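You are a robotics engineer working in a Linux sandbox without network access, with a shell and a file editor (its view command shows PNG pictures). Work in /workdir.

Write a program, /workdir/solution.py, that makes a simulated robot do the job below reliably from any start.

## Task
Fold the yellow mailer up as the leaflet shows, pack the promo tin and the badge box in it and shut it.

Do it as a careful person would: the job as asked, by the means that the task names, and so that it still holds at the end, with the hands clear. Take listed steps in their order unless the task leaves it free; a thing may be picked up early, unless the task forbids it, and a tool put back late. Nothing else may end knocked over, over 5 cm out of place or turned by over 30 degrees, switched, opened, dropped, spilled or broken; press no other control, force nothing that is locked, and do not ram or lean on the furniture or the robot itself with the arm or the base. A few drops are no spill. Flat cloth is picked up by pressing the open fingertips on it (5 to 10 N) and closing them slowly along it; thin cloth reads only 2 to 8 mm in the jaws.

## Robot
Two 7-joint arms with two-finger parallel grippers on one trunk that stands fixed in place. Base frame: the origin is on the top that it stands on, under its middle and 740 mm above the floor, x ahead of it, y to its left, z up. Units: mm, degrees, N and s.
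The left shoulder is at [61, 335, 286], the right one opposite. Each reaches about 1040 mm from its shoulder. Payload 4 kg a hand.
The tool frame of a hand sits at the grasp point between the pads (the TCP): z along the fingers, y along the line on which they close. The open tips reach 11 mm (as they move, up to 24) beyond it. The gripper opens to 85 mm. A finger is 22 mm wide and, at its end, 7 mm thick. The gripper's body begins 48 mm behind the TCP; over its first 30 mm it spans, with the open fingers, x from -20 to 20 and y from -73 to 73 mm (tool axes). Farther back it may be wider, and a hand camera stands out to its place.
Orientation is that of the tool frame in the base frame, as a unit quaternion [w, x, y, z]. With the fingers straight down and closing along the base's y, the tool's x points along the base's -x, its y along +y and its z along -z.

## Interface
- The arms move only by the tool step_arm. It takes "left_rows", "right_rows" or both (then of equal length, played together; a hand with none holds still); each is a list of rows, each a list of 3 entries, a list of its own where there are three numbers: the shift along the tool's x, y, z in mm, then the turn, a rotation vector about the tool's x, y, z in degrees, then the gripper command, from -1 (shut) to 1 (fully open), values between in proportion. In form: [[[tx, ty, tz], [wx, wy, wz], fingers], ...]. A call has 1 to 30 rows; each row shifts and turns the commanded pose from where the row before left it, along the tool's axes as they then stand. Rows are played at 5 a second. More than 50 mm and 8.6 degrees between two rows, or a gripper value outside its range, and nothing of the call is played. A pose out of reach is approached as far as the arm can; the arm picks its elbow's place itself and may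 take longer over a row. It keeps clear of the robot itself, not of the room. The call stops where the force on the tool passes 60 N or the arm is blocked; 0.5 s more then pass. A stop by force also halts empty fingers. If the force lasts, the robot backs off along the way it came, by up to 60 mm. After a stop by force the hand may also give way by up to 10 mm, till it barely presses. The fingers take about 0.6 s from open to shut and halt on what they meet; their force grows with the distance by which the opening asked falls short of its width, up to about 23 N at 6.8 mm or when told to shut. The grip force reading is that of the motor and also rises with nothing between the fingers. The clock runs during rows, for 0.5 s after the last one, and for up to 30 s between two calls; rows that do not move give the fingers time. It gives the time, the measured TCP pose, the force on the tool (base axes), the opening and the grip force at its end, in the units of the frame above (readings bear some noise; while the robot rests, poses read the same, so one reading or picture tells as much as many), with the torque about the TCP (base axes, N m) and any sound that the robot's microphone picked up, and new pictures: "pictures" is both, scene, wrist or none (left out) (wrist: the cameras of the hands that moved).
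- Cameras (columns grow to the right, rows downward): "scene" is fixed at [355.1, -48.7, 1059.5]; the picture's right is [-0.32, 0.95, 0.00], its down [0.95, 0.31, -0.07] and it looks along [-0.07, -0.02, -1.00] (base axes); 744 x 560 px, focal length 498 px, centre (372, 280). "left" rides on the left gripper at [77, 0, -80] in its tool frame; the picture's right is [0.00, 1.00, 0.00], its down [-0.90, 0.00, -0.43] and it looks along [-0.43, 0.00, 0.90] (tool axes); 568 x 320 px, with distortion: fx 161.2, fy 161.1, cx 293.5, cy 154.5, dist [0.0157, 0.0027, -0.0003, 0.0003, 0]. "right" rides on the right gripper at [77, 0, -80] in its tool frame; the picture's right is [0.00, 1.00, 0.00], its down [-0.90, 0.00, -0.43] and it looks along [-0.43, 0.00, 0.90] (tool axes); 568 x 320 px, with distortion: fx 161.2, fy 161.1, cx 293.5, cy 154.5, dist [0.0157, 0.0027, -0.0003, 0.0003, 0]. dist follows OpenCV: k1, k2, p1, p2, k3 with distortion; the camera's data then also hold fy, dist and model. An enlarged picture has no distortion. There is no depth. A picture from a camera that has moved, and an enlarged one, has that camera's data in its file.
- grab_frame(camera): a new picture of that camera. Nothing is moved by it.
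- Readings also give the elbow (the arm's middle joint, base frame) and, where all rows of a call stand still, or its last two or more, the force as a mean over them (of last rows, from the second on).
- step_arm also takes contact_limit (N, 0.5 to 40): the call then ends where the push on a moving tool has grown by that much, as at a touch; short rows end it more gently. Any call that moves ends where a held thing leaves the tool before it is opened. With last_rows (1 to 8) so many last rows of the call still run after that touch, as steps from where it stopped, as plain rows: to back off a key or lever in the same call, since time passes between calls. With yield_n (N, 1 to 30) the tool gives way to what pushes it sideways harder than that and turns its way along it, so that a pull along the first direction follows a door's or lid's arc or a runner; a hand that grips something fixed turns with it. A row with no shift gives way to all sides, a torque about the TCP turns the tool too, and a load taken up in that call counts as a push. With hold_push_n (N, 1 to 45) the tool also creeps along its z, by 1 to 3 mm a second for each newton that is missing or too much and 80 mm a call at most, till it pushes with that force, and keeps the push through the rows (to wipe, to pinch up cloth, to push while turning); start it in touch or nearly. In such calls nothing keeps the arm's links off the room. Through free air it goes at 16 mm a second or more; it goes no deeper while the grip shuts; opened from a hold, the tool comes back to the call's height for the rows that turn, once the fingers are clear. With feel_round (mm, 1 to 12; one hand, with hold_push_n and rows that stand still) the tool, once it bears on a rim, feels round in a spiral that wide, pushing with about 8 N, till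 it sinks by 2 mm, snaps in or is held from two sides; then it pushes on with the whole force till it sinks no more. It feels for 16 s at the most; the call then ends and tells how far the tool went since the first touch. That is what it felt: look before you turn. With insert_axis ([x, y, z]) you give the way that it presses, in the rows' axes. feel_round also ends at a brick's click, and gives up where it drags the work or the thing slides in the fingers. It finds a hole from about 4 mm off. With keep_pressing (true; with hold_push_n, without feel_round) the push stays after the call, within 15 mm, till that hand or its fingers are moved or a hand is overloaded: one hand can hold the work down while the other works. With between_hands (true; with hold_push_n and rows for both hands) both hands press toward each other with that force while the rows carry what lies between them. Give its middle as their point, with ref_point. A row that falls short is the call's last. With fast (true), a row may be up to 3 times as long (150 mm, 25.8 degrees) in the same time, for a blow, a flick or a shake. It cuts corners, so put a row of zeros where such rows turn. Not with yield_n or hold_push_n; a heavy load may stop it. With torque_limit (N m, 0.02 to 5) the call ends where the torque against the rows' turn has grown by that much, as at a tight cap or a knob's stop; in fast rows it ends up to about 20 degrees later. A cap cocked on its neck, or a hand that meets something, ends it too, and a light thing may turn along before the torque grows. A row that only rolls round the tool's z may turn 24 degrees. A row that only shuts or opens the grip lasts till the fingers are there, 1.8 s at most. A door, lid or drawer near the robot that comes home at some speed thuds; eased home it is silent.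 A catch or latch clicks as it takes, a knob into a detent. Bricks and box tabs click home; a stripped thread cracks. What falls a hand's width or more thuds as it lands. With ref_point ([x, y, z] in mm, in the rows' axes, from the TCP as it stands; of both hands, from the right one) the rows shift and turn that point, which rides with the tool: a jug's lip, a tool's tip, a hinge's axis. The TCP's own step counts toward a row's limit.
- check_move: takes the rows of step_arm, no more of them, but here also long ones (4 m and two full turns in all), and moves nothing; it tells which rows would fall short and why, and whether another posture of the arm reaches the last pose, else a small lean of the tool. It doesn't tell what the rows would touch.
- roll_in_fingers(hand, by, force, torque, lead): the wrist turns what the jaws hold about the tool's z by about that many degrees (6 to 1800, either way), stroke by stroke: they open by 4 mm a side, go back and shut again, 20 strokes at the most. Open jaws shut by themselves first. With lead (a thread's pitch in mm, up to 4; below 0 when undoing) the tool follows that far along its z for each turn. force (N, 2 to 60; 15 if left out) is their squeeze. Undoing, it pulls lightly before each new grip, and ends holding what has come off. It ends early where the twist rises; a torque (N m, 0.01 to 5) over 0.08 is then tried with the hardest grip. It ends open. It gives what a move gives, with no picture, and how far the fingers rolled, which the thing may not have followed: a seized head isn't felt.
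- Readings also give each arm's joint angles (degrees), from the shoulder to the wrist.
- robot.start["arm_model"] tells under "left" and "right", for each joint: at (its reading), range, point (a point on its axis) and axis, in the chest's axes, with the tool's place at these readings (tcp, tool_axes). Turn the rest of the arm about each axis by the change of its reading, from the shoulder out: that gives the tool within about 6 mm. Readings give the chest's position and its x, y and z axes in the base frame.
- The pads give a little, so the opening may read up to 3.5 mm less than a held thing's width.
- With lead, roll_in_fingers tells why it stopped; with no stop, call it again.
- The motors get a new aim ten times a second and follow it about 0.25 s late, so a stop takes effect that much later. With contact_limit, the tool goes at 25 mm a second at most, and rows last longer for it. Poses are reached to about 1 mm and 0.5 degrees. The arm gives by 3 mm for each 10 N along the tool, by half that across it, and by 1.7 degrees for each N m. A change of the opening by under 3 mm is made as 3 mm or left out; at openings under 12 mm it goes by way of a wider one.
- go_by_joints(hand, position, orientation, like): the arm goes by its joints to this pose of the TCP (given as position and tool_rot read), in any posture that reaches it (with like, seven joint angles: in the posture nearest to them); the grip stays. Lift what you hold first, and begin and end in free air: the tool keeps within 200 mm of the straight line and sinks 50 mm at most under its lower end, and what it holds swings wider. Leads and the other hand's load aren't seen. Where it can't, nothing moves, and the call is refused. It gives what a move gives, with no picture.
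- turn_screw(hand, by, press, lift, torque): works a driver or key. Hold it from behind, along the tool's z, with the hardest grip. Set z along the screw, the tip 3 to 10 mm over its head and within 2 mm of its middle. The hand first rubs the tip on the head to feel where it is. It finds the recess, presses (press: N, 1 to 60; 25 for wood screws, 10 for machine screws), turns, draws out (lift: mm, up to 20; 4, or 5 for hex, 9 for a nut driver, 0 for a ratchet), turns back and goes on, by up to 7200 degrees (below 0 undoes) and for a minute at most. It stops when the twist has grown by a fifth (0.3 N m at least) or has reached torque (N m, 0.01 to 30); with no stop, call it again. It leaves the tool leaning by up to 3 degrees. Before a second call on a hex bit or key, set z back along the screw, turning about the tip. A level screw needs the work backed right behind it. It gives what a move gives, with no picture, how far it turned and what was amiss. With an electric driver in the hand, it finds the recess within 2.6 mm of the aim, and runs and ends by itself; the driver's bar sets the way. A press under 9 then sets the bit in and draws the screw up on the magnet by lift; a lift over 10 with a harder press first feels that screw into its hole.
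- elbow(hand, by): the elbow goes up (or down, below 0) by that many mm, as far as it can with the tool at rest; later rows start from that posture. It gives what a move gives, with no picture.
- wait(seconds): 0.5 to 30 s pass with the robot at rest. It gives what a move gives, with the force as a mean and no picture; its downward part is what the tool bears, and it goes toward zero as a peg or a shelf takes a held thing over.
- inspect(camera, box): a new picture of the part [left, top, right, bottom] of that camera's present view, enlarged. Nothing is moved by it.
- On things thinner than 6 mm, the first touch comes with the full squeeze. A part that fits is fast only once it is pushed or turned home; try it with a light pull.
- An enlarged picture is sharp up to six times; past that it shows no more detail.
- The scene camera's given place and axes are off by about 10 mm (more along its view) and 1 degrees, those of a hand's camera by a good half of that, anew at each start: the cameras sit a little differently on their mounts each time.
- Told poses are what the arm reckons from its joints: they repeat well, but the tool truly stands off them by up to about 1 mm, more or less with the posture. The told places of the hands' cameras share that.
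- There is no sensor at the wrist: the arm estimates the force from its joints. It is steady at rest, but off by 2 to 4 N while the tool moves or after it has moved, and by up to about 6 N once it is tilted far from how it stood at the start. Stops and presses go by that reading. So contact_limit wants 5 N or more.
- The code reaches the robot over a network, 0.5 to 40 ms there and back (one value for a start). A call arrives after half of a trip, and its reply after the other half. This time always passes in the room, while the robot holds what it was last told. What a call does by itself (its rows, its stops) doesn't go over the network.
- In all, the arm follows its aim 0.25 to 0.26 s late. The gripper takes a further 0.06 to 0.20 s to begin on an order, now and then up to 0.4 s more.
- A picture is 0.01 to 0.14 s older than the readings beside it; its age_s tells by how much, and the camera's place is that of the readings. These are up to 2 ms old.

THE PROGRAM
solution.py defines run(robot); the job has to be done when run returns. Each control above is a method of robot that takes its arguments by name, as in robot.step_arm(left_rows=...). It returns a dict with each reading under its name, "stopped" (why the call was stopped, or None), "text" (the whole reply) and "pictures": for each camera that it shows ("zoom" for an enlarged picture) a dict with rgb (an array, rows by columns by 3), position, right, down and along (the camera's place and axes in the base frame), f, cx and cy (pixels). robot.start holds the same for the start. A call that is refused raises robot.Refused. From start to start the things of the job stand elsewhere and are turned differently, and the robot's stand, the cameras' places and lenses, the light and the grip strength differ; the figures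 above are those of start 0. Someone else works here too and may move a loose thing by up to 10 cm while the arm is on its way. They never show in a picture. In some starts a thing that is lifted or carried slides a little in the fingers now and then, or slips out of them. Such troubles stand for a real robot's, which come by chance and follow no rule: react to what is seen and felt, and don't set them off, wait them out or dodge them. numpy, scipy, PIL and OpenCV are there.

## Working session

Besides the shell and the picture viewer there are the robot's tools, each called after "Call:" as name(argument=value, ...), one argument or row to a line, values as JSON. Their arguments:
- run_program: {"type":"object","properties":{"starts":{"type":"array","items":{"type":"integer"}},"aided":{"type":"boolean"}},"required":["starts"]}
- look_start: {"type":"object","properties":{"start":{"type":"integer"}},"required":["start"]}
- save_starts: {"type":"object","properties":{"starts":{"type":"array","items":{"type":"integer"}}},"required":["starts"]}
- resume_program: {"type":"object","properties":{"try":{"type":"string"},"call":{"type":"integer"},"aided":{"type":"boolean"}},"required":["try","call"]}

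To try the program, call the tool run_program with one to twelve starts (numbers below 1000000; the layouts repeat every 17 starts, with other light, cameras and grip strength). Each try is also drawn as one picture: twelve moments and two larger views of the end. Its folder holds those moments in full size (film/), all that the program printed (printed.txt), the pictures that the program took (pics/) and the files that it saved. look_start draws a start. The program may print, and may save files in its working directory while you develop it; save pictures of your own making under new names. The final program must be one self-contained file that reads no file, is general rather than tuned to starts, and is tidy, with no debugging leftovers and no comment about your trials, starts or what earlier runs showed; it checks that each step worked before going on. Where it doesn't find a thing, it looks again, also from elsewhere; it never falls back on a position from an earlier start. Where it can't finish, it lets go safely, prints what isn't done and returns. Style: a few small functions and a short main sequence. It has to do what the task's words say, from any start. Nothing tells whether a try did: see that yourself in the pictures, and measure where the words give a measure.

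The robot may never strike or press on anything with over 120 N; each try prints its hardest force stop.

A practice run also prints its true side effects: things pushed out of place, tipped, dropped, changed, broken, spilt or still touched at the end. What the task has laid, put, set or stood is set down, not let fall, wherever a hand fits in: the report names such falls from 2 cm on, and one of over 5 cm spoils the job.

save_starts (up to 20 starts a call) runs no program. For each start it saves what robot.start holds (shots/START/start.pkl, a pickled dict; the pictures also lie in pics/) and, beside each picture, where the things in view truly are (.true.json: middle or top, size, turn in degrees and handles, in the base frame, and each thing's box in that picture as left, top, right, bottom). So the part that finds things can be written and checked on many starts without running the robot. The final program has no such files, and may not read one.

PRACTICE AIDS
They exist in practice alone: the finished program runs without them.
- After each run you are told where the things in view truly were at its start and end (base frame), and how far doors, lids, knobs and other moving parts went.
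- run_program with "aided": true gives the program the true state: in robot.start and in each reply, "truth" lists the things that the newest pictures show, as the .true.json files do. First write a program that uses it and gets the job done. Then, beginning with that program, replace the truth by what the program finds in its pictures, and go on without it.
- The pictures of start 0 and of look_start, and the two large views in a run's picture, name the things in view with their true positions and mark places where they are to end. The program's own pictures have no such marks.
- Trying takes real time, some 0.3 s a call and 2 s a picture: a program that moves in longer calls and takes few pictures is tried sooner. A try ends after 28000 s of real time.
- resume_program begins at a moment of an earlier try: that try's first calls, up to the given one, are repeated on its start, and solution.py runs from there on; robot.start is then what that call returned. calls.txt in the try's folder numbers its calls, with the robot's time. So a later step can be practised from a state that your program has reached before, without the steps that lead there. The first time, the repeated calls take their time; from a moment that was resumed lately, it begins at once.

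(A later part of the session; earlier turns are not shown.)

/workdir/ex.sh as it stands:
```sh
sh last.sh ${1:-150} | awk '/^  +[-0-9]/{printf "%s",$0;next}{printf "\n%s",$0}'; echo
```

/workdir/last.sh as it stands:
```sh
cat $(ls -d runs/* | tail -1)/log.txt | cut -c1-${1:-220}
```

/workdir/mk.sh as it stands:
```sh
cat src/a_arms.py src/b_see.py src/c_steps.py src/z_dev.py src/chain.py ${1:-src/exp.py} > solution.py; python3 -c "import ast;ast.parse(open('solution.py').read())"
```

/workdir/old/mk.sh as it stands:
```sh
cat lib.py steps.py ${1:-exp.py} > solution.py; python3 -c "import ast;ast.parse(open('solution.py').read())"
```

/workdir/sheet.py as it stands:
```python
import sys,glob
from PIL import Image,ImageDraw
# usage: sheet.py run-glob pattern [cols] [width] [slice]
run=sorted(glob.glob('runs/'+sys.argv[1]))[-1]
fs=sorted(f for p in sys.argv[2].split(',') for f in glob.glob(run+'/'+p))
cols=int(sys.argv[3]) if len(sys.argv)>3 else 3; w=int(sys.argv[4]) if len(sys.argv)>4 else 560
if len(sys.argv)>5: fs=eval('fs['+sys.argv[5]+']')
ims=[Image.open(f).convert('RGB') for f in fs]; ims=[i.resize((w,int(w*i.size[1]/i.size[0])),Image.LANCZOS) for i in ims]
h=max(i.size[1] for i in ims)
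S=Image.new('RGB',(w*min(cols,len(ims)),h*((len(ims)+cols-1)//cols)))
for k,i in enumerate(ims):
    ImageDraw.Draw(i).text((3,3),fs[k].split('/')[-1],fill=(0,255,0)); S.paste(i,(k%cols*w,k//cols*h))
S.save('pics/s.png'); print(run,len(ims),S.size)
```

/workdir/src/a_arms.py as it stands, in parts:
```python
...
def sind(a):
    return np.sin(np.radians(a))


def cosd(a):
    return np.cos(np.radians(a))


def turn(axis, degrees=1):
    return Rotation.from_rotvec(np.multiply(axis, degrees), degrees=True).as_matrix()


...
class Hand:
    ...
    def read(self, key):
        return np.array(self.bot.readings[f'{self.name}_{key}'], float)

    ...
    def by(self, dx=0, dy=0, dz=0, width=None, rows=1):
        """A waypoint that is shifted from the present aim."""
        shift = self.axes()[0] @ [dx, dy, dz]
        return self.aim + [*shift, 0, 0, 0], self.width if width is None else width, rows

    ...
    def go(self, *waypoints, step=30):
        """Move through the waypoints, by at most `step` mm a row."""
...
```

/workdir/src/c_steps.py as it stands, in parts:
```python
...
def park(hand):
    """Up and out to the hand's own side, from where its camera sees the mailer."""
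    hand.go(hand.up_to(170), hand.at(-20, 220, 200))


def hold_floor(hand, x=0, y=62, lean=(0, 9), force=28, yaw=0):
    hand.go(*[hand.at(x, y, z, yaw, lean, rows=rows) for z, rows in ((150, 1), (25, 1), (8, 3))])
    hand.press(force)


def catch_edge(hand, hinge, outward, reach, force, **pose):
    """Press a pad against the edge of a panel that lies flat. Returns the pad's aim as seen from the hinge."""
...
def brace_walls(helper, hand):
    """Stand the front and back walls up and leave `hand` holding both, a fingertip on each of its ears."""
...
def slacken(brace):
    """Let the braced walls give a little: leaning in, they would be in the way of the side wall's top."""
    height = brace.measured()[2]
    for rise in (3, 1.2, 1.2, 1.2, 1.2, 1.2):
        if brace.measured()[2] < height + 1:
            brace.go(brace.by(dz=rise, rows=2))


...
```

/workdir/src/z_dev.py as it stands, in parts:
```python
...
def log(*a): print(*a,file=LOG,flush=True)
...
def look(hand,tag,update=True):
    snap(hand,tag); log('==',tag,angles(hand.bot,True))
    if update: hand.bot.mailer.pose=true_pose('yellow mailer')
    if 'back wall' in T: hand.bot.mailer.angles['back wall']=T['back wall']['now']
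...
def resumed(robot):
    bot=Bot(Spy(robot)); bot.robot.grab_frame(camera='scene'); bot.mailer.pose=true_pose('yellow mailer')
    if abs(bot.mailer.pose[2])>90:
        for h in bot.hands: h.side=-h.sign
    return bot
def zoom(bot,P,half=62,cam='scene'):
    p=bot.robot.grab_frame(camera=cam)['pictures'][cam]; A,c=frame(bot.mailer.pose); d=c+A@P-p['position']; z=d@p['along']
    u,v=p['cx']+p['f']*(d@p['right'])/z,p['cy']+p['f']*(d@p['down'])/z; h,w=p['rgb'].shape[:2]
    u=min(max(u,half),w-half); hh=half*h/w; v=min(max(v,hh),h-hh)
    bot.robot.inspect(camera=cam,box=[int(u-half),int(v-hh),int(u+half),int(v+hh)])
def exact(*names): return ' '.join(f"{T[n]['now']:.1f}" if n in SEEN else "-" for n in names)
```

```bash
cd /workdir; for r in $(ls -d runs/* | tail -4); do echo $r; grep -E '^==|!|JUMP|TROUBLE|route|^item|^lean' $r/log.txt | cut -c1-200 | tail -40; done
```

```text
runs/045_start17
== start 
== front fw=58 M[-2,0,2|1|0]
route [[265.0, -50.0, -20.0], [325.0, -90.0, -56.0], [325.0, -90.0, -98.0], [325.0, -80.0, -139.0], [325.0, 0.0, -180.0]]
   JUMP yellow mailer [257.0, -49.0, 3.0] 75.0 -> [323.0, -86.0, 3.0] -44.0
   JUMP yellow mailer [323.0, -86.0, 3.0] -44.0 -> [325.0, 4.0, 4.0] -90.0
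== turned fw=58 M[-2,-5,2|0|0]
== turned 
== back bw=46 fw=58 M[-2,-1,2|1|0]
== ear bw=38 fw=58 rbe=82
== ear bw=38 fw=50 rbe=82 rfe=86
== swap rbe=82 rfe=86
== ear bw=38 fw=50 lbe=82 rbe=82 rfe=86
== ear bw=38 fw=47 lbe=82 lfe=88 rbe=82 rfe=86
== side bw=38 fw=49 lbe=82 lfe=88 liw=21 rbe=82 rfe=86
== swap lbe=82 lfe=88 liw=21 low=49 rbe=82 rfe=86
== side bw=38 fw=50 lbe=82 lfe=88 liw=21 low=49 rbe=82 rfe=86 riw=21 row=49
== braced bw=92 fw=91 lbe=89 lfe=89 liw=21 low=46 riw=21 M[-2,-1,2|0|0]
   !  heard: click, click
== locked bw=90 fw=90 liw=21 rbe=90 rfe=90 riw=86 row=90 rwt=94
   !  heard: click, click
== tray bw=90 fw=90 lbe=90 lfe=90 liw=86 low=90 lwt=94 rwt=93
== tray lbe=90 lfe=90 liw=86 low=90 lwt=93 rbe=90 riw=86 row=90 rwt=93 M[1,-2,2|0|0]
== promo tin [ 220.  252. -155.]
lean 21
   JUMP yellow mailer [329.0, 8.0, 2.0] -88.0 -> [288.0, -25.0, 2.0] -64.0
   JUMP yellow mailer [288.0, -25.0, 2.0] -64.0 -> [274.0, -30.0, 2.0] -54.0
   JUMP yellow mailer [274.0, -30.0, 2.0] -54.0 -> [262.0, -141.0, 2.0] -50.0
   !  left hand out of reach, approached as far as the arm can: row 1 (row 1: the arm can't take that pose from this posture; short by 0.0 mm and 3.0 degrees)
#222 put_in+9 L[1.8 44.1 20.2] F[0.1 0.3 6.8] w57.9  TROUBLE lid=30 M[70,150,25|33|20]
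TROUBLE the left hand did not get there: out of reach
runs/045_start25
== start 
TROUBLE the left hand found nothing to press on
runs/045_start28
== start 
== front fw=56 M[-5,-2,2|-1|0]
route [[217.0, -60.0, 33.0], [267.0, 20.0, 67.0], [267.0, 10.0, 104.0], [267.0, -50.0, 142.0], [267.0, -60.0, 180.0]]
   JUMP yellow mailer [207.0, -90.0, 2.0] 119.0 -> [264.0, -19.0, 2.0] -155.0
   JUMP yellow mailer [264.0, -19.0, 2.0] -155.0 -> [268.0, -65.0, 3.0] -90.0
== turned fw=56 M[-9,5,2|0|0]
== turned 
== back bw=47 fw=56 M[-2,-1,2|2|0]
== ear bw=39 fw=55 rbe=83
runs/045_start30
== start 
== front fw=58
route [[245.0, -50.0, -41.0], [315.0, -110.0, -73.0], [325.0, -110.0, -108.0], [325.0, -110.0, -144.0], [325.0, -50.0, -180.0]]
   JUMP yellow mailer [234.0, -38.0, 3.0] 53.0 -> [325.0, -109.0, 3.0] -54.0
   JUMP yellow mailer [325.0, -109.0, 3.0] -54.0 -> [325.0, -49.0, 3.0] -90.0
== turned fw=58 M[-7,-2,2|0|0]
== turned 
== back bw=47 fw=57 M[-3,-1,2|2|0]
== ear bw=38 fw=57 rbe=82
== ear bw=38 fw=49 rbe=82 rfe=87
== swap rbe=82 rfe=87
== ear bw=39 fw=49 lbe=82 rbe=82 rfe=87
== ear bw=39 fw=49 lbe=82 lfe=86 rbe=82 rfe=86
== side bw=40 fw=49 lbe=82 lfe=86 liw=24 rbe=82 rfe=86 M[-1,5,2|0|0]
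== swap lbe=82 lfe=86 liw=24 low=40 lwt=7 rbe=82 rfe=86
== side bw=40 fw=49 lbe=82 lfe=86 liw=24 low=39 lwt=7 rbe=82 rfe=87 riw=27 row=40 M[-1,-5,2|1|0]
   ! stopped in row 4 (left hand): the held thing left the tool; the commanded pose is now the measured one 
== braced bw=92 fw=91 lbe=89 lfe=87 liw=24 low=39 lwt=7 lid=-3 riw=27
TROUBLE the right hand found nothing to press on
```

```bash
cd /workdir && tail -14 runs/045_start17/log.txt | cut -c1-170; echo; tail -8 runs/045_start25/log.txt | cut -c1-170; echo; tail -8 runs/045_start28/log.txt | cut -c1-170; echo; grep -v slacken runs/045_start30/log.txt | tail -52 | cut -c1-150
```

```text
#212 pick+5 L[104.2 247.8 104.7] F[-0.4 -0.0 -1.1] w80.0   
== promo tin [ 220.  252. -155.]
#214 pick+7 L[104.1 249.6 4.8] F[-0.1 1.4 0.2] w46.1   
#215 pick+8 L[102.9 249.4 34.5] F[-0.6 -0.1 -1.3] w46.1   
lean 21
   JUMP yellow mailer [329.0, 8.0, 2.0] -88.0 -> [288.0, -25.0, 2.0] -64.0
   JUMP yellow mailer [288.0, -25.0, 2.0] -64.0 -> [274.0, -30.0, 2.0] -54.0
#218 carry+4 L[23.0 231.4 34.7] F[0.0 -0.3 0.7] w46.1   M[56,36,2|34|0]
   JUMP yellow mailer [274.0, -30.0, 2.0] -54.0 -> [262.0, -141.0, 2.0] -50.0
#220 put_in+7 L[0.3 22.4 85.0] F[-0.3 0.5 3.7] w46.1   lid=2 M[72,147,2|38|0]
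#221 put_in+8 L[0.9 45.2 17.2] F[0.6 2.1 11.7] w46.1   llw=9 lid=42 M[68,148,32|33|27]
   !  left hand out of reach, approached as far as the arm can: row 1 (row 1: the arm can't take that pose from this posture; short by 0.0 mm and 3.0 degrees)
#222 put_in+9 L[1.8 44.1 20.2] F[0.1 0.3 6.8] w57.9  TROUBLE lid=30 M[70,150,25|33|20]
TROUBLE the left hand did not get there: out of reach

#10 fold_all+5 R[259.9 69.7 239.3] F[1.0 1.7 -0.3]   M[293,-102,2|25|0]
#12 fold_all+5 R[270.1 39.6 239.3] F[-1.0 4.0 -0.3]   M[293,-102,2|25|0]
#14 fold_all+5 R[250.1 290.2 239.9] F[2.0 -0.2 -0.5]   M[293,-102,2|25|0]
#16 fold_all+6 R[400.2 299.9 250.7] F[0.2 1.2 -0.6]   M[293,-102,2|25|0]
== start 
#19 hold_floor+1 L[-28.5 12.0 7.9] F[-0.3 0.8 0.5]   
#23 hold_floor+2 L[-28.8 12.2 2.4] F[-0.3 5.2 37.3]  bear False 
TROUBLE the left hand found nothing to press on

#60 fold_back_wall+9 R[-222.1 53.1 89.2] F[0.1 -0.6 -2.1] (31)  bw=47 lid=1 M[-2,-1,2|2|0]
#61 fold_back_wall+10 R[-20.4 219.9 199.6] F[-0.4 0.0 0.2] (31)  M[-2,-1,2|2|0]
== back bw=47 fw=56 M[-2,-1,2|2|0]
#63 fold_ear+6 R[-122.1 128.2 4.7] F[0.7 3.3 -1.9] (31)  bw=40
#64 fold_ear+7 R[-59.4 51.1 26.0] F[0.2 2.6 -0.6] (31)  rbe=164
#65 fold_ear+8 R[-45.1 124.9 99.9] F[-0.6 -0.3 -2.4] (31)  rbe=83
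#66 park+2 R[-19.0 219.9 200.3] F[-0.7 0.0 -0.9] (31)  
== ear bw=39 fw=55 rbe=83

#86 fold_ear+7 L[59.6 52.3 27.1] F[-1.6 1.0 -1.2] (29)  lfe=170
#87 fold_ear+8 L[45.8 126.5 101.4] F[1.3 2.0 0.8] (29)  lfe=86
#88 park+2 L[-19.8 221.4 200.7] F[-0.3 -0.8 0.1] (29)  
== ear bw=39 fw=49 lbe=82 lfe=86 rbe=82 rfe=86
#90 raise_side+3 L[0.3 216.6 5.0] F[-0.2 -0.0 -0.3] w29.9 (29)  
#93 raise_side+3 L[0.7 217.1 2.1] F[0.3 0.6 3.8] w29.9 (29) bear True 
#98 raise_side+3 L[-0.2 208.5 1.9] F[-1.4 8.2 2.3] w31.0 (29) bear True 
#99 raise_side+4 L[-0.0 181.5 58.9] F[-0.5 6.9 3.9] w31.0 (29)  liw=40 lwt=16
#100 raise_side+5 L[-0.3 251.2 9.7] F[-0.4 -0.9 0.3] (29)  liw=14 lwt=3
#101 raise_side+10 L[0.5 188.3 56.1] F[-0.3 3.5 -1.0] (30)  liw=40 low=6 lwt=17 M[-1,5,2|0|0]
#102 raise_side+11 L[0.7 46.3 91.5] F[0.6 1.3 2.3] (30)  lbe=88 lfe=92 liw=52 low=87 M[-1,5,2|0|0]
#103 raise_side+12 L[0.4 167.6 78.6] F[0.4 0.6 0.4] (30)  lbe=82 lfe=86 liw=24 low=40 lwt=7 M[-1,5,2|0|0]
#104 raise_side+13 L[-19.0 221.6 200.6] F[-1.2 1.0 -0.4] (31)  M[-1,5,2|0|0]
== side bw=40 fw=49 lbe=82 lfe=86 liw=24 rbe=82 rfe=86 M[-1,5,2|0|0]
#106 park+2 R[-18.5 219.7 200.5] F[0.2 1.4 0.1]   
== swap lbe=82 lfe=86 liw=24 low=40 lwt=7 rbe=82 rfe=86
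#108 hold_floor+1 L[0.9 46.7 8.2] F[1.0 1.8 1.8]   
#112 hold_floor+2 L[0.8 46.7 2.4] F[1.8 4.4 28.6]  bear True 
#113 raise_side+3 R[1.5 214.3 5.3] F[1.0 2.1 1.6] w29.9 (28)  
#118 raise_side+3 R[0.9 215.0 2.4] F[1.7 3.3 7.0] w29.9 (28) bear True 
#123 raise_side+3 R[0.5 208.1 2.0] F[1.5 11.2 6.5] w31.3 (28) bear True 
#124 raise_side+4 R[0.6 180.6 58.8] F[3.2 8.9 7.0] w31.0 (28)  riw=45 rwt=12
#125 raise_side+5 R[1.5 248.9 9.1] F[0.4 1.6 0.3] (28)  riw=17 rwt=0
#126 raise_side+10 R[0.5 185.9 55.9] F[-1.0 5.0 1.6] (30)  riw=46 row=5 rwt=14 M[-1,-6,2|1|0]
#127 raise_side+11 R[0.4 45.1 91.6] F[-1.0 2.6 4.4] (30)  rbe=88 rfe=92 riw=56 row=88 M[-1,-6,2|1|0]
#128 raise_side+12 R[1.2 165.9 78.1] F[-0.0 1.9 -0.2] (30)  rbe=82 rfe=87 riw=27 row=40 rwt=4 M[-1,-6,2|1|0]
#129 raise_side+13 R[-18.5 219.2 200.9] F[1.3 1.6 0.4] (30)  M[-1,-5,2|1|0]
== side bw=40 fw=49 lbe=82 lfe=86 liw=24 low=39 lwt=7 rbe=82 rfe=87 riw=27 row=40 M[-1,-5,2|1|0]
#132 brace_walls+4 R[80.9 46.5 27.6] F[0.1 1.5 -0.3] w64.1 (29)  
#133 brace_walls+5 R[59.4 48.1 34.2] F[1.4 1.3 6.1] w3.2 (29)  fw=90
#134 brace_walls+12 L[2.0 44.1 130.7] F[0.6 1.0 -1.5] (9)  
#136 brace_walls+13 L[-61.8 94.4 73.7] F[-0.6 0.7 0.6] w18.0 (9)  
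#142 brace_walls+15 L[-63.7 95.0 66.0] F[-0.0 2.2 13.0] w20.2 (5) bear True bw=36
   ! stopped in row 4 (left hand): the held thing left the tool; the commanded pose is now the measured one 
#144 brace_walls+17 L[-7.0 89.5 54.5] F[1.4 0.7 4.9] w18.0 (7)  bw=87 lbe=88
#145 brace_walls+19 L[-3.8 89.1 51.7] F[-1.7 -0.2 7.8] w17.6 (10)  bw=90 rbe=86 row=38
#149 brace_walls+20 L[-2.1 88.2 49.9] F[0.3 0.9 19.9] w18.7 (6) bear True 
#150 brace_walls+21 R[59.3 50.0 170.8] F[0.7 0.9 -0.2] w24.1 (19)  lid=-3
#152 park+2 R[-19.9 220.2 199.4] F[2.8 0.6 0.5] (18)  
== braced bw=92 fw=91 lbe=89 lfe=87 liw=24 low=39 lwt=7 lid=-3 riw=27
#154 crease_top+4 R[8.7 165.1 58.2] F[-0.3 3.2 0.9] (19)  riw=30
#155 crease_top+5 R[8.5 78.7 71.9] F[1.0 5.6 10.2] (18)  rbe=90 rfe=90 riw=59 rlw=-3 row=90 rwt=30
#161 crease_top+9 R[9.2 76.2 74.6] F[-0.3 1.2 -0.2]   riw=38 rwt=44
#162 crease_top+11 L[-1.8 88.2 48.9] F[-0.8 0.5 15.7] w19.4   row=88
#163 crease_top+12 R[9.1 179.6 89.8] F[-0.1 0.9 -0.8] (14)  
#164 roll_side+4 R[8.6 208.4 62.8] F[0.3 2.6 -0.1] w70.6 (14)  
#166 roll_side+5 R[9.2 89.5 15.6] F[0.5 2.5 1.0] w10.1 (15)  riw=112 rwt=68
#167 roll_side+9 R[9.3 90.0 15.7] F[1.5 1.8 1.2] w9.4 (15)  
#173 roll_side+12 R[8.5 89.8 10.8] F[4.8 7.0 38.3] w9.4   
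#174 seat_side+4 R[7.6 90.9 70.0] F[1.1 5.8 0.9] w17.6 (5)  fw=85 low=36 riw=119 rwt=58 M[-2,13,23|0|14]
#183 seat_side+6 R[7.4 90.1 45.5] F[0.1 3.0 1.3] w11.9 (7) bear False lbe=92 lfe=92 riw=112 rwt=68 M[-3,4,10|0|5]
TROUBLE the right hand found nothing to press on
```

```bash
cd /workdir && sed -n '/== braced/,/crease_top+11/p' runs/045_start30/log.txt | cut -c1-150; cat > src/exp.py <<'EOF'
def run(robot):
    bot=resumed(robot); B,hand=bot.hands; B.width=18
    def at(y, z, lean): return hand.at(8, y, z, 0, (3, lean))
    def ex():
        log('      ',exact('right outer wall','right wall top','right inner wall','front wall','back wall','right front ear','right back ear'))
    hand.go(at(215, 170, 28), at(200, 58, 28), at(165, 58, 28))
    hand.go(at(137, 77, 20), at(112, 85, 12), at(89, 82, 5), at(82, 79, 0), at(79, 74, 0), at(77, 69, 0), step=6); ex()
    slacken(B); ex()
    for z in (66,63,59): hand.go(at(76,z,0),step=6); ex()
    zoom(bot,np.array([57,88,65]),47,'right'); ex(); zoom(bot,np.array([-57,88,65]),60,'left'); ex();  zoom(bot,np.array([57,88,65]),60,'left'); ex()
    for k in range(4): B.go(B.by(dz=1,rows=2)); ex()
    hand.go(at(76,56,0),step=6); ex()
EOF
sh mk.sh
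```

```text
== braced bw=92 fw=91 lbe=89 lfe=87 liw=24 low=39 lwt=7 lid=-3 riw=27
#154 crease_top+4 R[8.7 165.1 58.2] F[-0.3 3.2 0.9] (19)  riw=30
#155 crease_top+5 R[8.5 78.7 71.9] F[1.0 5.6 10.2] (18)  rbe=90 rfe=90 riw=59 rlw=-3 row=90 rwt=30
#156 slacken+5 L[-1.7 88.2 49.9] F[-0.9 -1.7 12.7] w18.7 (9)  
#157 slacken+5 L[-1.5 88.5 50.0] F[-2.1 -0.8 10.4] w18.7 (9)  rwt=32
#158 slacken+5 L[-1.1 89.2 50.0] F[-2.0 -1.1 5.9] w18.4 (8)  
#159 slacken+5 L[-1.0 89.6 50.3] F[-2.0 -1.2 3.8] w18.4 (7)  
#160 slacken+5 L[-0.9 90.1 50.8] F[-3.5 -0.9 1.6] w18.4 (7)  rwt=36
#161 crease_top+9 R[9.2 76.2 74.6] F[-0.3 1.2 -0.2]   riw=38 rwt=44
#162 crease_top+11 L[-1.8 88.2 48.9] F[-0.8 0.5 15.7] w19.4   row=88
```

Call:
resume_program(
  try="045_start30",
  call=153,
  aided=true,
)

```text
start 30: the program ran to its end; ended at 339 s after 22 calls; force stops 0; side effects: mailer left front ear is still touched; mailer right inner is still touched; picture: runs/046_start30/film.png
truly, at the start (base frame, mm): yellow mailer middle [236.0, -40.0, 2.0], turned 53.0 degrees; promo tin middle [274.0, 258.0, 10.0], turned -28.0 degrees; yellow mailer inside top [233.0, -37.0, 3.0], turned 53.0 degrees; badge box middle [259.0, -360.0, 10.0], turned 158.0 degrees; yellow mailer right front ear middle [377.0, -1.0, 2.0], turned to -0.0 degrees (shut 90.0, open 0.0); yellow mailer right inner wall middle [353.0, 115.0, 2.0], turned to 0.0 degrees (shut 90.0, open 0.0); yellow mailer right wall top middle [333.0, 87.0, 2.0], turned to 0.0 degrees (shut 90.0, open 0.0); yellow mailer right outer wall middle [312.0, 60.0, 2.0], turned to -0.0 degrees (shut 90.0, open 0.0); yellow mailer right back ear middle [235.0, 107.0, 2.0], turned to 0.0 degrees (shut 90.0, open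 0.0); yellow mailer front wall middle [307.0, -94.0, 2.0], turned to 0.0 degrees (shut 90.0, open 0.0); yellow mailer back wall middle [164.0, 15.0, 2.0], turned to -0.0 degrees (shut 90.0, open 0.0); yellow mailer right lid wing middle [156.0, 153.0, 2.0], turned to 0.0 degrees (shut 90.0, open 0.0); yellow mailer left front ear middle [236.0, -186.0, 2.0], turned to -0.0 degrees (shut 90.0, open 0.0); green patch lead middle [293.0, 390.0, 3.0]; yellow mailer lid middle [93.0, 69.0, 2.0], turned to -0.0 degrees (shut 90.0, open 0.0); yellow mailer left outer wall middle [160.0, -139.0, 2.0], turned to -0.0 degrees (shut 90.0, open 0.0)
truly, at the end (base frame, mm): yellow mailer middle [336.0, -46.0, 2.0], turned -87.0 degrees; promo tin middle [274.0, 258.0, 10.0], turned -28.0 degrees; yellow mailer inside top [340.0, -46.0, 3.0], turned -87.0 degrees; badge box middle [259.0, -360.0, 10.0], turned 158.0 degrees; yellow mailer right wall top middle [341.0, -141.0, 66.0], turned to 73.7 degrees (shut 90.0, open 0.0); yellow mailer right inner wall middle [340.0, -112.0, 50.0], turned to 54.6 degrees (shut 90.0, open 0.0); yellow mailer left front ear middle [297.0, 44.0, 33.0], turned to 85.5 degrees (shut 90.0, open 0.0); yellow mailer right outer wall middle [341.0, -142.0, 33.0], turned to 85.0 degrees (shut 90.0, open 0.0); yellow mailer right front ear middle [306.0, -138.0, 33.0], turned to 88.9 degrees (shut 90.0, open 0.0); yellow mailer left back ear middle [367.0, 49.0, 34.0], turned to 82.1 degrees (shut 90.0, open 0.0); yellow mailer left outer wall middle [330.0, 72.0, 21.0], turned to 38.6 degrees (shut 90.0, open 0.0); yellow mailer left wall top middle [329.0, 99.0, 43.0], turned to 6.8 degrees (shut 90.0, open 0.0); yellow mailer left inner wall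 middle [328.0, 112.0, 75.0], turned to 23.6 degrees (shut 90.0, open 0.0); yellow mailer left lid wing middle [402.0, 63.0, 122.0], turned to -1.3 degrees (shut 90.0, open 0.0); yellow mailer right lid wing middle [412.0, -147.0, 122.0], turned to -1.4 degrees (shut 90.0, open 0.0); yellow mailer front wall middle [275.0, -49.0, 33.0], turned to 86.1 degrees (shut 90.0, open 0.0)
truly, parts that move: yellow mailer right front ear turns from 90 (shut) to 0 (open) degrees: -0 at the start, -0 to 170.4 on the way, 88.9 at the end; yellow mailer right inner wall turns from 90 (shut) to 0 (open) degrees: 0 at the start, 0 to 60.2 on the way, 54.6 at the end; yellow mailer right wall top turns from 90 (shut) to 0 (open) degrees: 0 at the start, 0 to 73.9 on the way, 73.7 at the end; yellow mailer right outer wall turns from 90 (shut) to 0 (open) degrees: -0 at the start, -0.1 to 90.4 on the way, 85 at the end; yellow mailer right back ear turns from 90 (shut) to 0 (open) degrees: 0 at the start, 0 to 161.9 on the way, 89.4 at the end; yellow mailer front wall turns from 90 (shut) to 0 (open) degrees: 0 at the start, 0 to 115.5 on the way, 86.1 at the end; yellow mailer back wall turns from 90 (shut) to 0 (open) degrees: -0 at the start, -0.2 to 106.9 on the way, 92.3 at the end; yellow mailer right lid wing turns from 90 (shut) to 0 (open) degrees: 0 at the start, -3.4 to 0.1 on the way, -1.4 at the end
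```

```bash
cd /workdir && sh ex.sh 130 | cut -c1-170; rm -f pics/s.png; python3 sheet.py '*' 'pics/*zoom.png' 3 500
```

```text
#2 run+5 R[8.1 165.2 58.1] F[-0.3 3.0 0.7] (18)  lbe=89 lfe=87 liw=24 low=39 lwt=7 rbe=88 rfe=87 riw=30 row=37 rwt=5
#3 run+6 R[8.7 78.7 72.1] F[1.2 6.1 10.4] (18)  rfe=90 riw=60 rlw=-3 row=90 rwt=28       90.4 28.5 60.2 - - 90.0 90.0
#4 slacken+5 L[-1.7 88.0 50.0] F[0.2 -0.5 12.3] w18.7 (10)  rwt=32
#5 slacken+5 L[-1.5 88.3 50.1] F[0.1 -0.3 9.9] w18.7 (9)  
#6 slacken+5 L[-1.0 89.1 50.2] F[0.1 -0.8 5.1] w18.4 (8)  
#7 slacken+5 L[-0.8 89.4 50.5] F[-0.0 -1.0 3.1] w18.4 (8)  rwt=34
#8 slacken+5 L[-1.0 89.5 50.8] F[0.5 -1.1 1.4] w18.0 (8)         90.4 36.1 58.4 - - 90.0 90.0
#9 run+8 R[8.8 76.4 68.5] F[2.7 2.6 9.1]   rwt=46       90.4 46.0 57.7 - - 90.0 90.0
#10 run+8 R[8.8 75.3 65.5] F[1.4 0.3 8.9]   riw=57 rwt=58       90.4 57.5 56.6 - - 90.0 90.0
#11 run+8 R[8.2 74.9 61.1] F[-1.3 0.8 5.4]   riw=54 row=87 rwt=73       87.4 73.1 54.0 - - 89.3 89.4       87.4 73.4 54.0 - - 89.3 89.4       87.2 73.7 54.0 - - 89.3 89.4
#18 run+10 L[-0.7 89.3 51.9] F[-1.6 -0.6 1.8] w18.0   fw=88 row=84       84.4 73.4 53.1 88.3 - 89.0 -
#19 run+10 L[-0.5 89.6 52.4] F[-1.8 -1.2 0.6] w18.0          84.3 73.2 53.0 87.8 - 88.9 -
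#20 run+10 L[-0.9 89.9 52.9] F[-1.2 -0.8 0.5] w18.0          84.3 73.1 53.0 87.6 - 88.9 -
#21 run+10 L[0.4 89.5 53.9] F[-2.1 -0.8 -0.5] w18.0   lbe=82       84.4 73.0 52.9 86.1 - 88.8 -
#22 run+11 R[8.6 74.4 58.6] F[0.0 0.8 7.1]          85.0 73.7 54.6 86.1 - 88.9 -
runs/046_start30 3 (1500, 280)
```

View /workdir/pics/s.png

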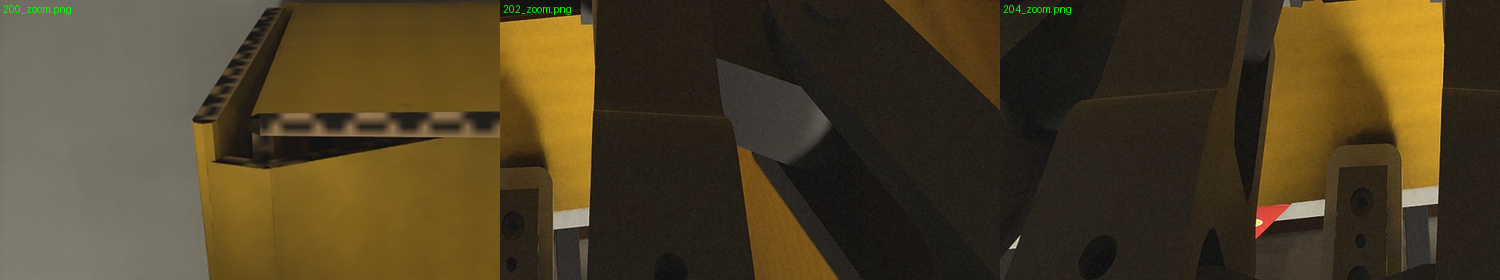

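```bash
cd /workdir && cat > src/exp.py <<'EOF'
def raise2(hand,nm):
    ex=lambda:log('      ',exact(nm+' outer wall',nm+' wall top',nm+' inner wall'))
    hinge, pose = np.array([0, 160, 1.5]), dict(width=30, finger=-1)
    arm = catch_edge(hand, hinge, Y, 71, 8, lean=(0, 8), **pose)
    for k in (range(4,41,4),range(44,61,4),range(64,81,4)):
        hand.go(*[hand.at(*(hinge + turn(X, a) @ arm), lean=(0, max(8, a / 2 - 7)), **pose) for a in k], step=5); ex()
    hand.go(hand.by(dy=35, dz=15), hand.at(0, 255, 50, 0, (0, 30)), hand.at(0, 250, 9, 0, (0, 40))); ex()
    for y,z,l in ((225,8,42),(215,9,42),(205,12,42),(196,20,42),(188,32,42),(178,42,42),(165,50,42),(148,54,38),(130,56,32),(112,57,26),(95,57,20),(78,54,15),(68,51,12)):
        hand.go(hand.at(0,y,z,0,(0,l)),step=8); ex()
    hand.go(hand.at(0,95,57,0,(0,20)),hand.at(0,150,50,0,(0,38)),hand.at(0,210,60,0,(0,30)),step=20); ex()
    hand.go(hand.by(dy=25, dz=10), hand.at(-20, 220, 200)); ex()
def run(robot):
    bot=resumed(robot); B,A=bot.hands
    raise2(B,'left'); look(B,'side'); park(A); look(A,'swap'); hold_floor(B,0,45,(0,5)); raise2(A,'right'); look(A,'side')
EOF
sh mk.sh
```

```text
(no output)
```

Call:
resume_program(
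  try="045_start30",
  call=89,
  aided=true,
)

```text
start 30: the program ran to its end; ended at 278 s after 63 calls; force stops 0; side effects: mailer is still touched; picture: runs/047_start30/film.png
truly, at the start (base frame, mm): yellow mailer middle [236.0, -40.0, 2.0], turned 53.0 degrees; promo tin middle [274.0, 258.0, 10.0], turned -28.0 degrees; yellow mailer inside top [233.0, -37.0, 3.0], turned 53.0 degrees; badge box middle [259.0, -360.0, 10.0], turned 158.0 degrees; yellow mailer right front ear middle [377.0, -1.0, 2.0], turned to -0.0 degrees (shut 90.0, open 0.0); yellow mailer right inner wall middle [353.0, 115.0, 2.0], turned to 0.0 degrees (shut 90.0, open 0.0); yellow mailer right wall top middle [333.0, 87.0, 2.0], turned to 0.0 degrees (shut 90.0, open 0.0); yellow mailer right outer wall middle [312.0, 60.0, 2.0], turned to -0.0 degrees (shut 90.0, open 0.0); yellow mailer right back ear middle [235.0, 107.0, 2.0], turned to 0.0 degrees (shut 90.0, open 0.0); yellow mailer front wall middle [307.0, -94.0, 2.0], turned to 0.0 degrees (shut 90.0, open 0.0); yellow mailer back wall middle [164.0, 15.0, 2.0], turned to -0.0 degrees (shut 90.0, open 0.0); yellow mailer right lid wing middle [156.0, 153.0, 2.0], turned to 0.0 degrees (shut 90.0, open 0.0); yellow mailer left front ear middle [236.0, -186.0, 2.0], turned to -0.0 degrees (shut 90.0, open 0.0); green patch lead middle [293.0, 390.0, 3.0]; yellow mailer lid middle [93.0, 69.0, 2.0], turned to -0.0 degrees (shut 90.0, open 0.0); yellow mailer left outer wall middle [160.0, -139.0, 2.0], turned to -0.0 degrees (shut 90.0, open 0.0)
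truly, at the end (base frame, mm): yellow mailer middle [334.0, -46.0, 2.0], turned -88.0 degrees; promo tin middle [274.0, 258.0, 10.0], turned -28.0 degrees; yellow mailer inside top [338.0, -46.0, 3.0], turned -88.0 degrees; badge box middle [259.0, -360.0, 10.0], turned 158.0 degrees; yellow mailer left outer wall middle [329.0, 73.0, 19.0], turned to 34.0 degrees (shut 90.0, open 0.0); yellow mailer left front ear middle [268.0, 43.0, 41.0], turned to 86.3 degrees (shut 90.0, open 0.0); yellow mailer left back ear middle [400.0, 50.0, 40.0], turned to 81.9 degrees (shut 90.0, open 0.0); yellow mailer front wall middle [253.0, -49.0, 23.0], turned to 44.3 degrees (shut 90.0, open 0.0); yellow mailer back wall middle [419.0, -43.0, 19.0], turned to 33.3 degrees (shut 90.0, open 0.0); yellow mailer left wall top middle [328.0, 102.0, 39.0], turned to 1.3 degrees (shut 90.0, open 0.0); yellow mailer left inner wall middle [328.0, 101.0, 71.0], turned to 61.2 degrees (shut 90.0, open 0.0); yellow mailer right front ear middle [275.0, -140.0, 41.0], turned to 86.5 degrees (shut 90.0, open 0.0); yellow mailer right back ear middle [407.0, -137.0, 40.0], turned to 81.7 degrees (shut 90.0, open 0.0); yellow mailer lid middle [494.0, -40.0, 67.0], turned to -0.2 degrees (shut 90.0, open 0.0); yellow mailer right outer wall middle [339.0, -171.0, 3.0], turned to 3.5 degrees (shut 90.0, open 0.0); yellow mailer left lid wing middle [490.0, 65.0, 68.0], turned to 0.3 degrees (shut 90.0, open 0.0)
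truly, parts that move: yellow mailer right front ear turns from 90 (shut) to 0 (open) degrees: -0 at the start, -0 to 170.4 on the way, 86.5 at the end; yellow mailer right inner wall turns from 90 (shut) to 0 (open) degrees: 0 at the start, 0 to 128.6 on the way, 49.6 at the end; yellow mailer right wall top turns from 90 (shut) to 0 (open) degrees: 0 at the start, -1.5 to 14.1 on the way, -1.5 at the end; yellow mailer right outer wall turns from 90 (shut) to 0 (open) degrees: -0 at the start, -0.1 to 19.9 on the way, 3.5 at the end; yellow mailer right back ear turns from 90 (shut) to 0 (open) degrees: 0 at the start, 0 to 161.9 on the way, 81.7 at the end; yellow mailer front wall turns from 90 (shut) to 0 (open) degrees: 0 at the start, 0 to 115.5 on the way, 44.3 at the end; yellow mailer back wall turns from 90 (shut) to 0 (open) degrees: -0 at the start, -0.2 to 106.9 on the way, 33.3 at the end; yellow mailer right lid wing turns from 90 (shut) to 0 (open) degrees: 0 at the start, -0.8 to 0.1 on the way, -0.8 at the end
```

```bash
cd /workdir && sh ex.sh 130 | cut -c1-170
```

```text
#2 raise2+3 L[-0.7 215.9 3.8] F[0.5 -0.8 -0.8] w29.9 (29)  bw=39 fw=49 lbe=82 lfe=86 rbe=82 rfe=86
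#5 raise2+3 L[-0.8 215.9 2.1] F[1.6 -0.1 4.9] w29.9 (29) bear True 
#11 raise2+3 L[-1.2 208.5 2.0] F[0.8 7.6 4.1] w31.3 (29) bear True 
#12 raise2+5 L[-0.9 195.9 41.1] F[-0.4 8.1 -0.1] w31.3 (29)  liw=22 lwt=15       -0.0 14.7 22.0
#13 raise2+5 L[-1.0 179.1 58.2] F[0.5 4.9 5.2] w30.2 (29)  liw=49 lwt=11       -0.1 11.2 49.2
#14 raise2+5 L[-1.6 158.8 67.6] F[0.4 1.6 -0.3] w29.9 (29)  low=12       11.8 13.4 51.5
#15 raise2+6 L[-0.6 249.4 8.6] F[-0.1 -1.7 0.0] (29)  liw=22 low=0 lwt=-0       0.0 -0.2 21.5
#16 raise2+8 L[-0.9 224.7 6.9] F[-2.1 -0.6 -0.9] (29)         0.0 -0.2 21.5
#17 raise2+8 L[-1.1 215.1 8.0] F[-1.7 -0.2 -1.2] (29)         2.5 1.3 22.9
#18 raise2+8 L[-0.8 204.9 10.7] F[-0.1 1.1 -0.5] (29)  liw=26 low=5 lwt=3       4.8 2.8 26.5
#19 raise2+8 L[-0.7 196.1 19.3] F[-0.6 0.3 -0.4] (29)  liw=32       7.0 5.1 32.1
#20 raise2+8 L[-0.7 187.9 30.9] F[-1.4 0.2 -3.4] (29)  liw=35 low=12 lwt=7       12.1 6.7 34.7
#21 raise2+8 L[-1.3 178.0 41.2] F[-0.9 2.6 0.0] (29)  liw=42 low=17 lwt=10       16.7 9.6 41.6
#22 raise2+8 L[-0.9 164.8 49.3] F[-2.8 3.8 -0.6] (29)  liw=53 low=21 lwt=14       20.9 13.6 53.0
#23 raise2+8 L[-0.8 148.4 54.1] F[-2.8 4.6 0.3] (29)  liw=75 low=27       26.9 14.1 75.4
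#24 raise2+8 L[-0.6 130.4 56.0] F[0.3 4.0 0.4] (29)  liw=100 low=36       35.9 13.7 99.7
#25 raise2+8 L[-0.5 114.9 62.1] F[0.2 11.1 18.3] (29)  bw=36 lbe=94 lfe=107 liw=104 low=50       50.2 13.8 103.7
#26 raise2+8 L[-0.8 93.2 65.2] F[3.3 3.6 22.7] (29)  lbe=118 lfe=132 low=70       69.8 14.1 105.7
#27 raise2+8 L[-1.0 73.8 63.8] F[3.7 -0.1 20.0] (29)  lbe=137 lfe=148 liw=108 low=87       86.6 14.2 107.5
#28 raise2+8 L[-1.3 61.9 60.5] F[2.6 -2.9 20.2] (29)  lbe=145 lfe=153 low=97       97.4 13.7 108.1
#29 raise2+9 L[-0.8 209.3 59.6] F[-0.4 -0.2 -1.0] (29)  bw=33 fw=44 lbe=82 lfe=86 liw=61 low=34 lwt=1       33.7 1.4 61.2
#30 raise2+10 L[-19.8 219.5 199.6] F[0.9 -1.2 -3.1] (29)         - - 61.2
== side bw=33 fw=44 lbe=82 lfe=86 liw=61 rbe=82 rfe=86
#32 park+2 R[-19.5 222.3 189.4] F[1.1 0.6 0.5]   
== swap lbe=82 lfe=86 liw=61 low=34 rbe=82 rfe=86
#34 hold_floor+1 L[-0.4 45.3 6.9] F[1.3 -1.0 1.2]   
#38 hold_floor+2 L[-0.8 44.8 2.5] F[2.3 3.1 27.5]  bear True 
#39 raise2+3 R[1.7 221.1 0.3] F[2.8 8.3 18.7] w32.0 (27)  
#40 raise2+3 R[1.7 221.3 0.1] F[3.2 9.0 21.9] w32.4 (27) bear True 
#43 raise2+3 R[1.5 216.0 1.2] F[1.7 16.3 25.7] w32.4 (27) bear True 
#44 raise2+5 R[1.8 199.7 35.0] F[1.0 12.6 2.9] w31.7 (27)  riw=15 rwt=14       -0.0 14.1 15.4
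#45 raise2+5 R[2.0 184.2 54.8] F[3.2 17.8 15.3] w31.7 (28)  riw=51 rwt=2       -0.1 1.9 50.7
#46 raise2+5 R[1.0 160.3 60.6] F[0.6 4.6 1.7] w29.9 (28)  riw=63 row=5 rwt=10       5.4 9.7 62.7
#47 raise2+6 R[1.6 251.8 2.8] F[2.5 2.1 13.6] (27)  riw=31 row=0 rwt=0       0.1 0.5 31.1
#48 raise2+8 R[0.1 231.3 2.8] F[-1.0 11.4 15.5] (27)         0.1 0.5 31.1
#49 raise2+8 R[0.8 220.2 2.9] F[-0.1 9.5 11.7] (27)         0.1 0.5 31.1
#50 raise2+8 R[1.2 207.7 3.0] F[-1.6 5.0 3.4] (27)         0.1 0.5 31.1
#51 raise2+8 R[1.4 198.3 10.1] F[-0.1 2.3 -1.9] (27)  riw=36       2.4 2.4 36.2
#52 raise2+8 R[1.6 189.7 21.8] F[0.1 2.0 -0.5] (27)  riw=42 row=6 rwt=4       6.0 4.2 41.7
#53 raise2+8 R[1.4 180.0 32.2] F[1.0 4.6 0.1] (28)  riw=51 row=10 rwt=7       9.9 6.8 50.8
#54 raise2+8 R[1.0 167.1 40.3] F[-0.8 4.8 -0.2] (27)  riw=64 row=14 rwt=11       13.9 10.8 63.8
#55 raise2+8 R[1.1 150.5 45.1] F[-0.2 6.6 0.0] (27)  riw=88 row=20       19.9 13.1 88.1
#56 raise2+8 R[1.2 131.4 47.5] F[0.5 4.1 0.8] (28)  riw=115 row=15       14.9 9.6 115.4
#57 raise2+8 R[1.1 113.4 47.4] F[-0.1 3.5 1.0] (27)  riw=129 row=12       11.5 9.0 128.6
#58 raise2+8 R[0.3 96.4 47.9] F[-0.4 0.8 0.1] (27)  riw=66 row=7 rwt=0       6.6 0.2 65.5
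#59 raise2+8 R[0.5 79.3 44.6] F[1.7 2.1 0.4] (26)         6.6 0.2 65.3
#60 raise2+8 R[1.0 69.8 41.5] F[0.7 1.3 -1.1] (26)         6.6 0.2 65.3
#61 raise2+9 R[1.0 211.8 50.8] F[-0.8 1.7 0.1] (27)  riw=50 row=4       3.5 -1.5 49.6
#62 raise2+10 R[-19.4 221.4 190.8] F[0.5 1.0 0.2] (26)         3.5 - -
== side bw=33 fw=44 lbe=82 lfe=86 liw=61 low=34 rbe=82 rfe=86 row=4
```

```bash
cd /workdir && python3 - <<'EOF'
s=open('src/z_dev.py').read()
s=s.replace("""    if abs(bot.mailer.pose[2])>90:""","""    for h in bot.hands:
        f=h.read('wrist_force')
        if np.linalg.norm(f)>6: h.aim=h.told=h.aim-[*(f*[.2,.2,.3]),0,0,0]
    if abs(bot.mailer.pose[2])>90:""")
open('src/z_dev.py','w').write(s)
EOF
cat > src/exp.py <<'EOF'
def raise2(hand,nm):
    ex=lambda:log('      ',exact(nm+' outer wall',nm+' wall top',nm+' inner wall'))
    hinge = np.array([0, 160, 1.5])
    def at(y,z,lean,width=44,rows=1): return hand.at(0,y,z,0,(0,lean),width,-1,rows)
    arm = catch_edge(hand, hinge, Y, 71, 8, lean=(0, 8), width=30, finger=-1)
    hand.go(*[at(*(hinge + turn(X, a) @ arm)[1:], max(8, a / 2 - 7),30) for a in range(4,69,4)], step=5); ex()
    hand.go(hand.by(dy=35, dz=15), at(250, 40, 35), at(240, 8, 45)); ex()
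    def arc(a): return at(93+90*cosd(a),1.5+90*sind(a),np.interp(a,[45,112],[45,20]))
    for p in (at(215,7.5,45),at(200,7.5,45),at(189,11,45)): hand.go(p,step=6); ex()
    for a in (12,20,30,45,60,80,100,112): hand.go(arc(a-4),arc(a),step=8); ex()
    hand.go(*map(arc,range(102,51,-10)),step=20); ex()
    hand.go(hand.by(dy=50, dz=55), hand.at(-20, 220, 200)); ex()
def run(robot):
    bot=resumed(robot); B,A=bot.hands
    raise2(B,'left'); look(B,'side'); park(A); look(A,'swap'); hold_floor(B,0,45,(0,5)); raise2(A,'right'); look(A,'side')
    brace_walls(A,B); look(A,'braced')
EOF
sh mk.sh
```

```text
(no output)
```

Call:
resume_program(
  try="045_start30",
  call=89,
  aided=true,
)

```text
start 30: the program ran to its end; ended at 338 s after 86 calls; force stops 0; side effects: mailer left back ear is still touched; mailer left front ear is still touched; mailer left dust is still touched; picture: runs/048_start30/film.png
truly, at the start (base frame, mm): yellow mailer middle [236.0, -40.0, 2.0], turned 53.0 degrees; promo tin middle [274.0, 258.0, 10.0], turned -28.0 degrees; yellow mailer inside top [233.0, -37.0, 3.0], turned 53.0 degrees; badge box middle [259.0, -360.0, 10.0], turned 158.0 degrees; yellow mailer right front ear middle [377.0, -1.0, 2.0], turned to -0.0 degrees (shut 90.0, open 0.0); yellow mailer right inner wall middle [353.0, 115.0, 2.0], turned to 0.0 degrees (shut 90.0, open 0.0); yellow mailer right wall top middle [333.0, 87.0, 2.0], turned to 0.0 degrees (shut 90.0, open 0.0); yellow mailer right outer wall middle [312.0, 60.0, 2.0], turned to -0.0 degrees (shut 90.0, open 0.0); yellow mailer right back ear middle [235.0, 107.0, 2.0], turned to 0.0 degrees (shut 90.0, open 0.0); yellow mailer front wall middle [307.0, -94.0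, 2.0], turned to 0.0 degrees (shut 90.0, open 0.0); yellow mailer back wall middle [164.0, 15.0, 2.0], turned to -0.0 degrees (shut 90.0, open 0.0); yellow mailer right lid wing middle [156.0, 153.0, 2.0], turned to 0.0 degrees (shut 90.0, open 0.0); yellow mailer left front ear middle [236.0, -186.0, 2.0], turned to -0.0 degrees (shut 90.0, open 0.0); green patch lead middle [293.0, 390.0, 3.0]; yellow mailer lid middle [93.0, 69.0, 2.0], turned to -0.0 degrees (shut 90.0, open 0.0); yellow mailer left outer wall middle [160.0, -139.0, 2.0], turned to -0.0 degrees (shut 90.0, open 0.0)
truly, at the end (base frame, mm): yellow mailer middle [333.0, -46.0, 2.0], turned -88.0 degrees; promo tin middle [274.0, 258.0, 10.0], turned -28.0 degrees; yellow mailer inside top [337.0, -46.0, 3.0], turned -88.0 degrees; badge box middle [259.0, -360.0, 10.0], turned 158.0 degrees; yellow mailer left front ear middle [299.0, 43.0, 31.0], turned to 90.2 degrees (shut 90.0, open 0.0); yellow mailer left back ear middle [362.0, 45.0, 31.0], turned to 90.0 degrees (shut 90.0, open 0.0); yellow mailer left outer wall middle [330.0, 70.0, 24.0], turned to 45.7 degrees (shut 90.0, open 0.0); yellow mailer left wall top middle [329.0, 94.0, 49.0], turned to 1.3 degrees (shut 90.0, open 0.0); yellow mailer left inner wall middle [329.0, 105.0, 81.0], turned to 26.2 degrees (shut 90.0, open 0.0); yellow mailer left lid wing middle [388.0, 61.0, 123.0], turned to -1.0 degrees (shut 90.0, open 0.0); yellow mailer front wall middle [275.0, -47.0, 33.0], turned to 92.3 degrees (shut 90.0, open 0.0); yellow mailer back wall middle [391.0, -44.0, 33.0], turned to 92.3 degrees (shut 90.0, open 0.0); yellow mailer lid middle [390.0, -44.0, 122.0], turned to -3.1 degrees (shut 90.0, open 0.0); yellow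 mailer right lid wing middle [393.0, -149.0, 123.0], turned to -0.7 degrees (shut 90.0, open 0.0); yellow mailer right inner wall middle [337.0, -198.0, 80.0], turned to 27.3 degrees (shut 90.0, open 0.0); yellow mailer tuck flap middle [391.0, -44.0, 207.0], turned to 0.5 degrees (shut 90.0, open 0.0)
truly, parts that move: yellow mailer right front ear turns from 90 (shut) to 0 (open) degrees: -0 at the start, -0 to 103.8 on the way, 87.2 at the end; yellow mailer right inner wall turns from 90 (shut) to 0 (open) degrees: 0 at the start, 0 to 51.7 on the way, 27.3 at the end; yellow mailer right wall top turns from 90 (shut) to 0 (open) degrees: 0 at the start, 0 to 7.4 on the way, 1.3 at the end; yellow mailer right outer wall turns from 90 (shut) to 0 (open) degrees: -0 at the start, -0 to 98.9 on the way, 43.9 at the end; yellow mailer right back ear turns from 90 (shut) to 0 (open) degrees: 0 at the start, 0 to 101.5 on the way, 88.1 at the end; yellow mailer front wall turns from 90 (shut) to 0 (open) degrees: 0 at the start, 0 to 92.3 on the way, 92.3 at the end; yellow mailer back wall turns from 90 (shut) to 0 (open) degrees: -0 at the start, -0 to 92.3 on the way, 92.3 at the end; yellow mailer right lid wing turns from 90 (shut) to 0 (open) degrees: 0 at the start, -0.8 to 0 on the way, -0.7 at the end
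```

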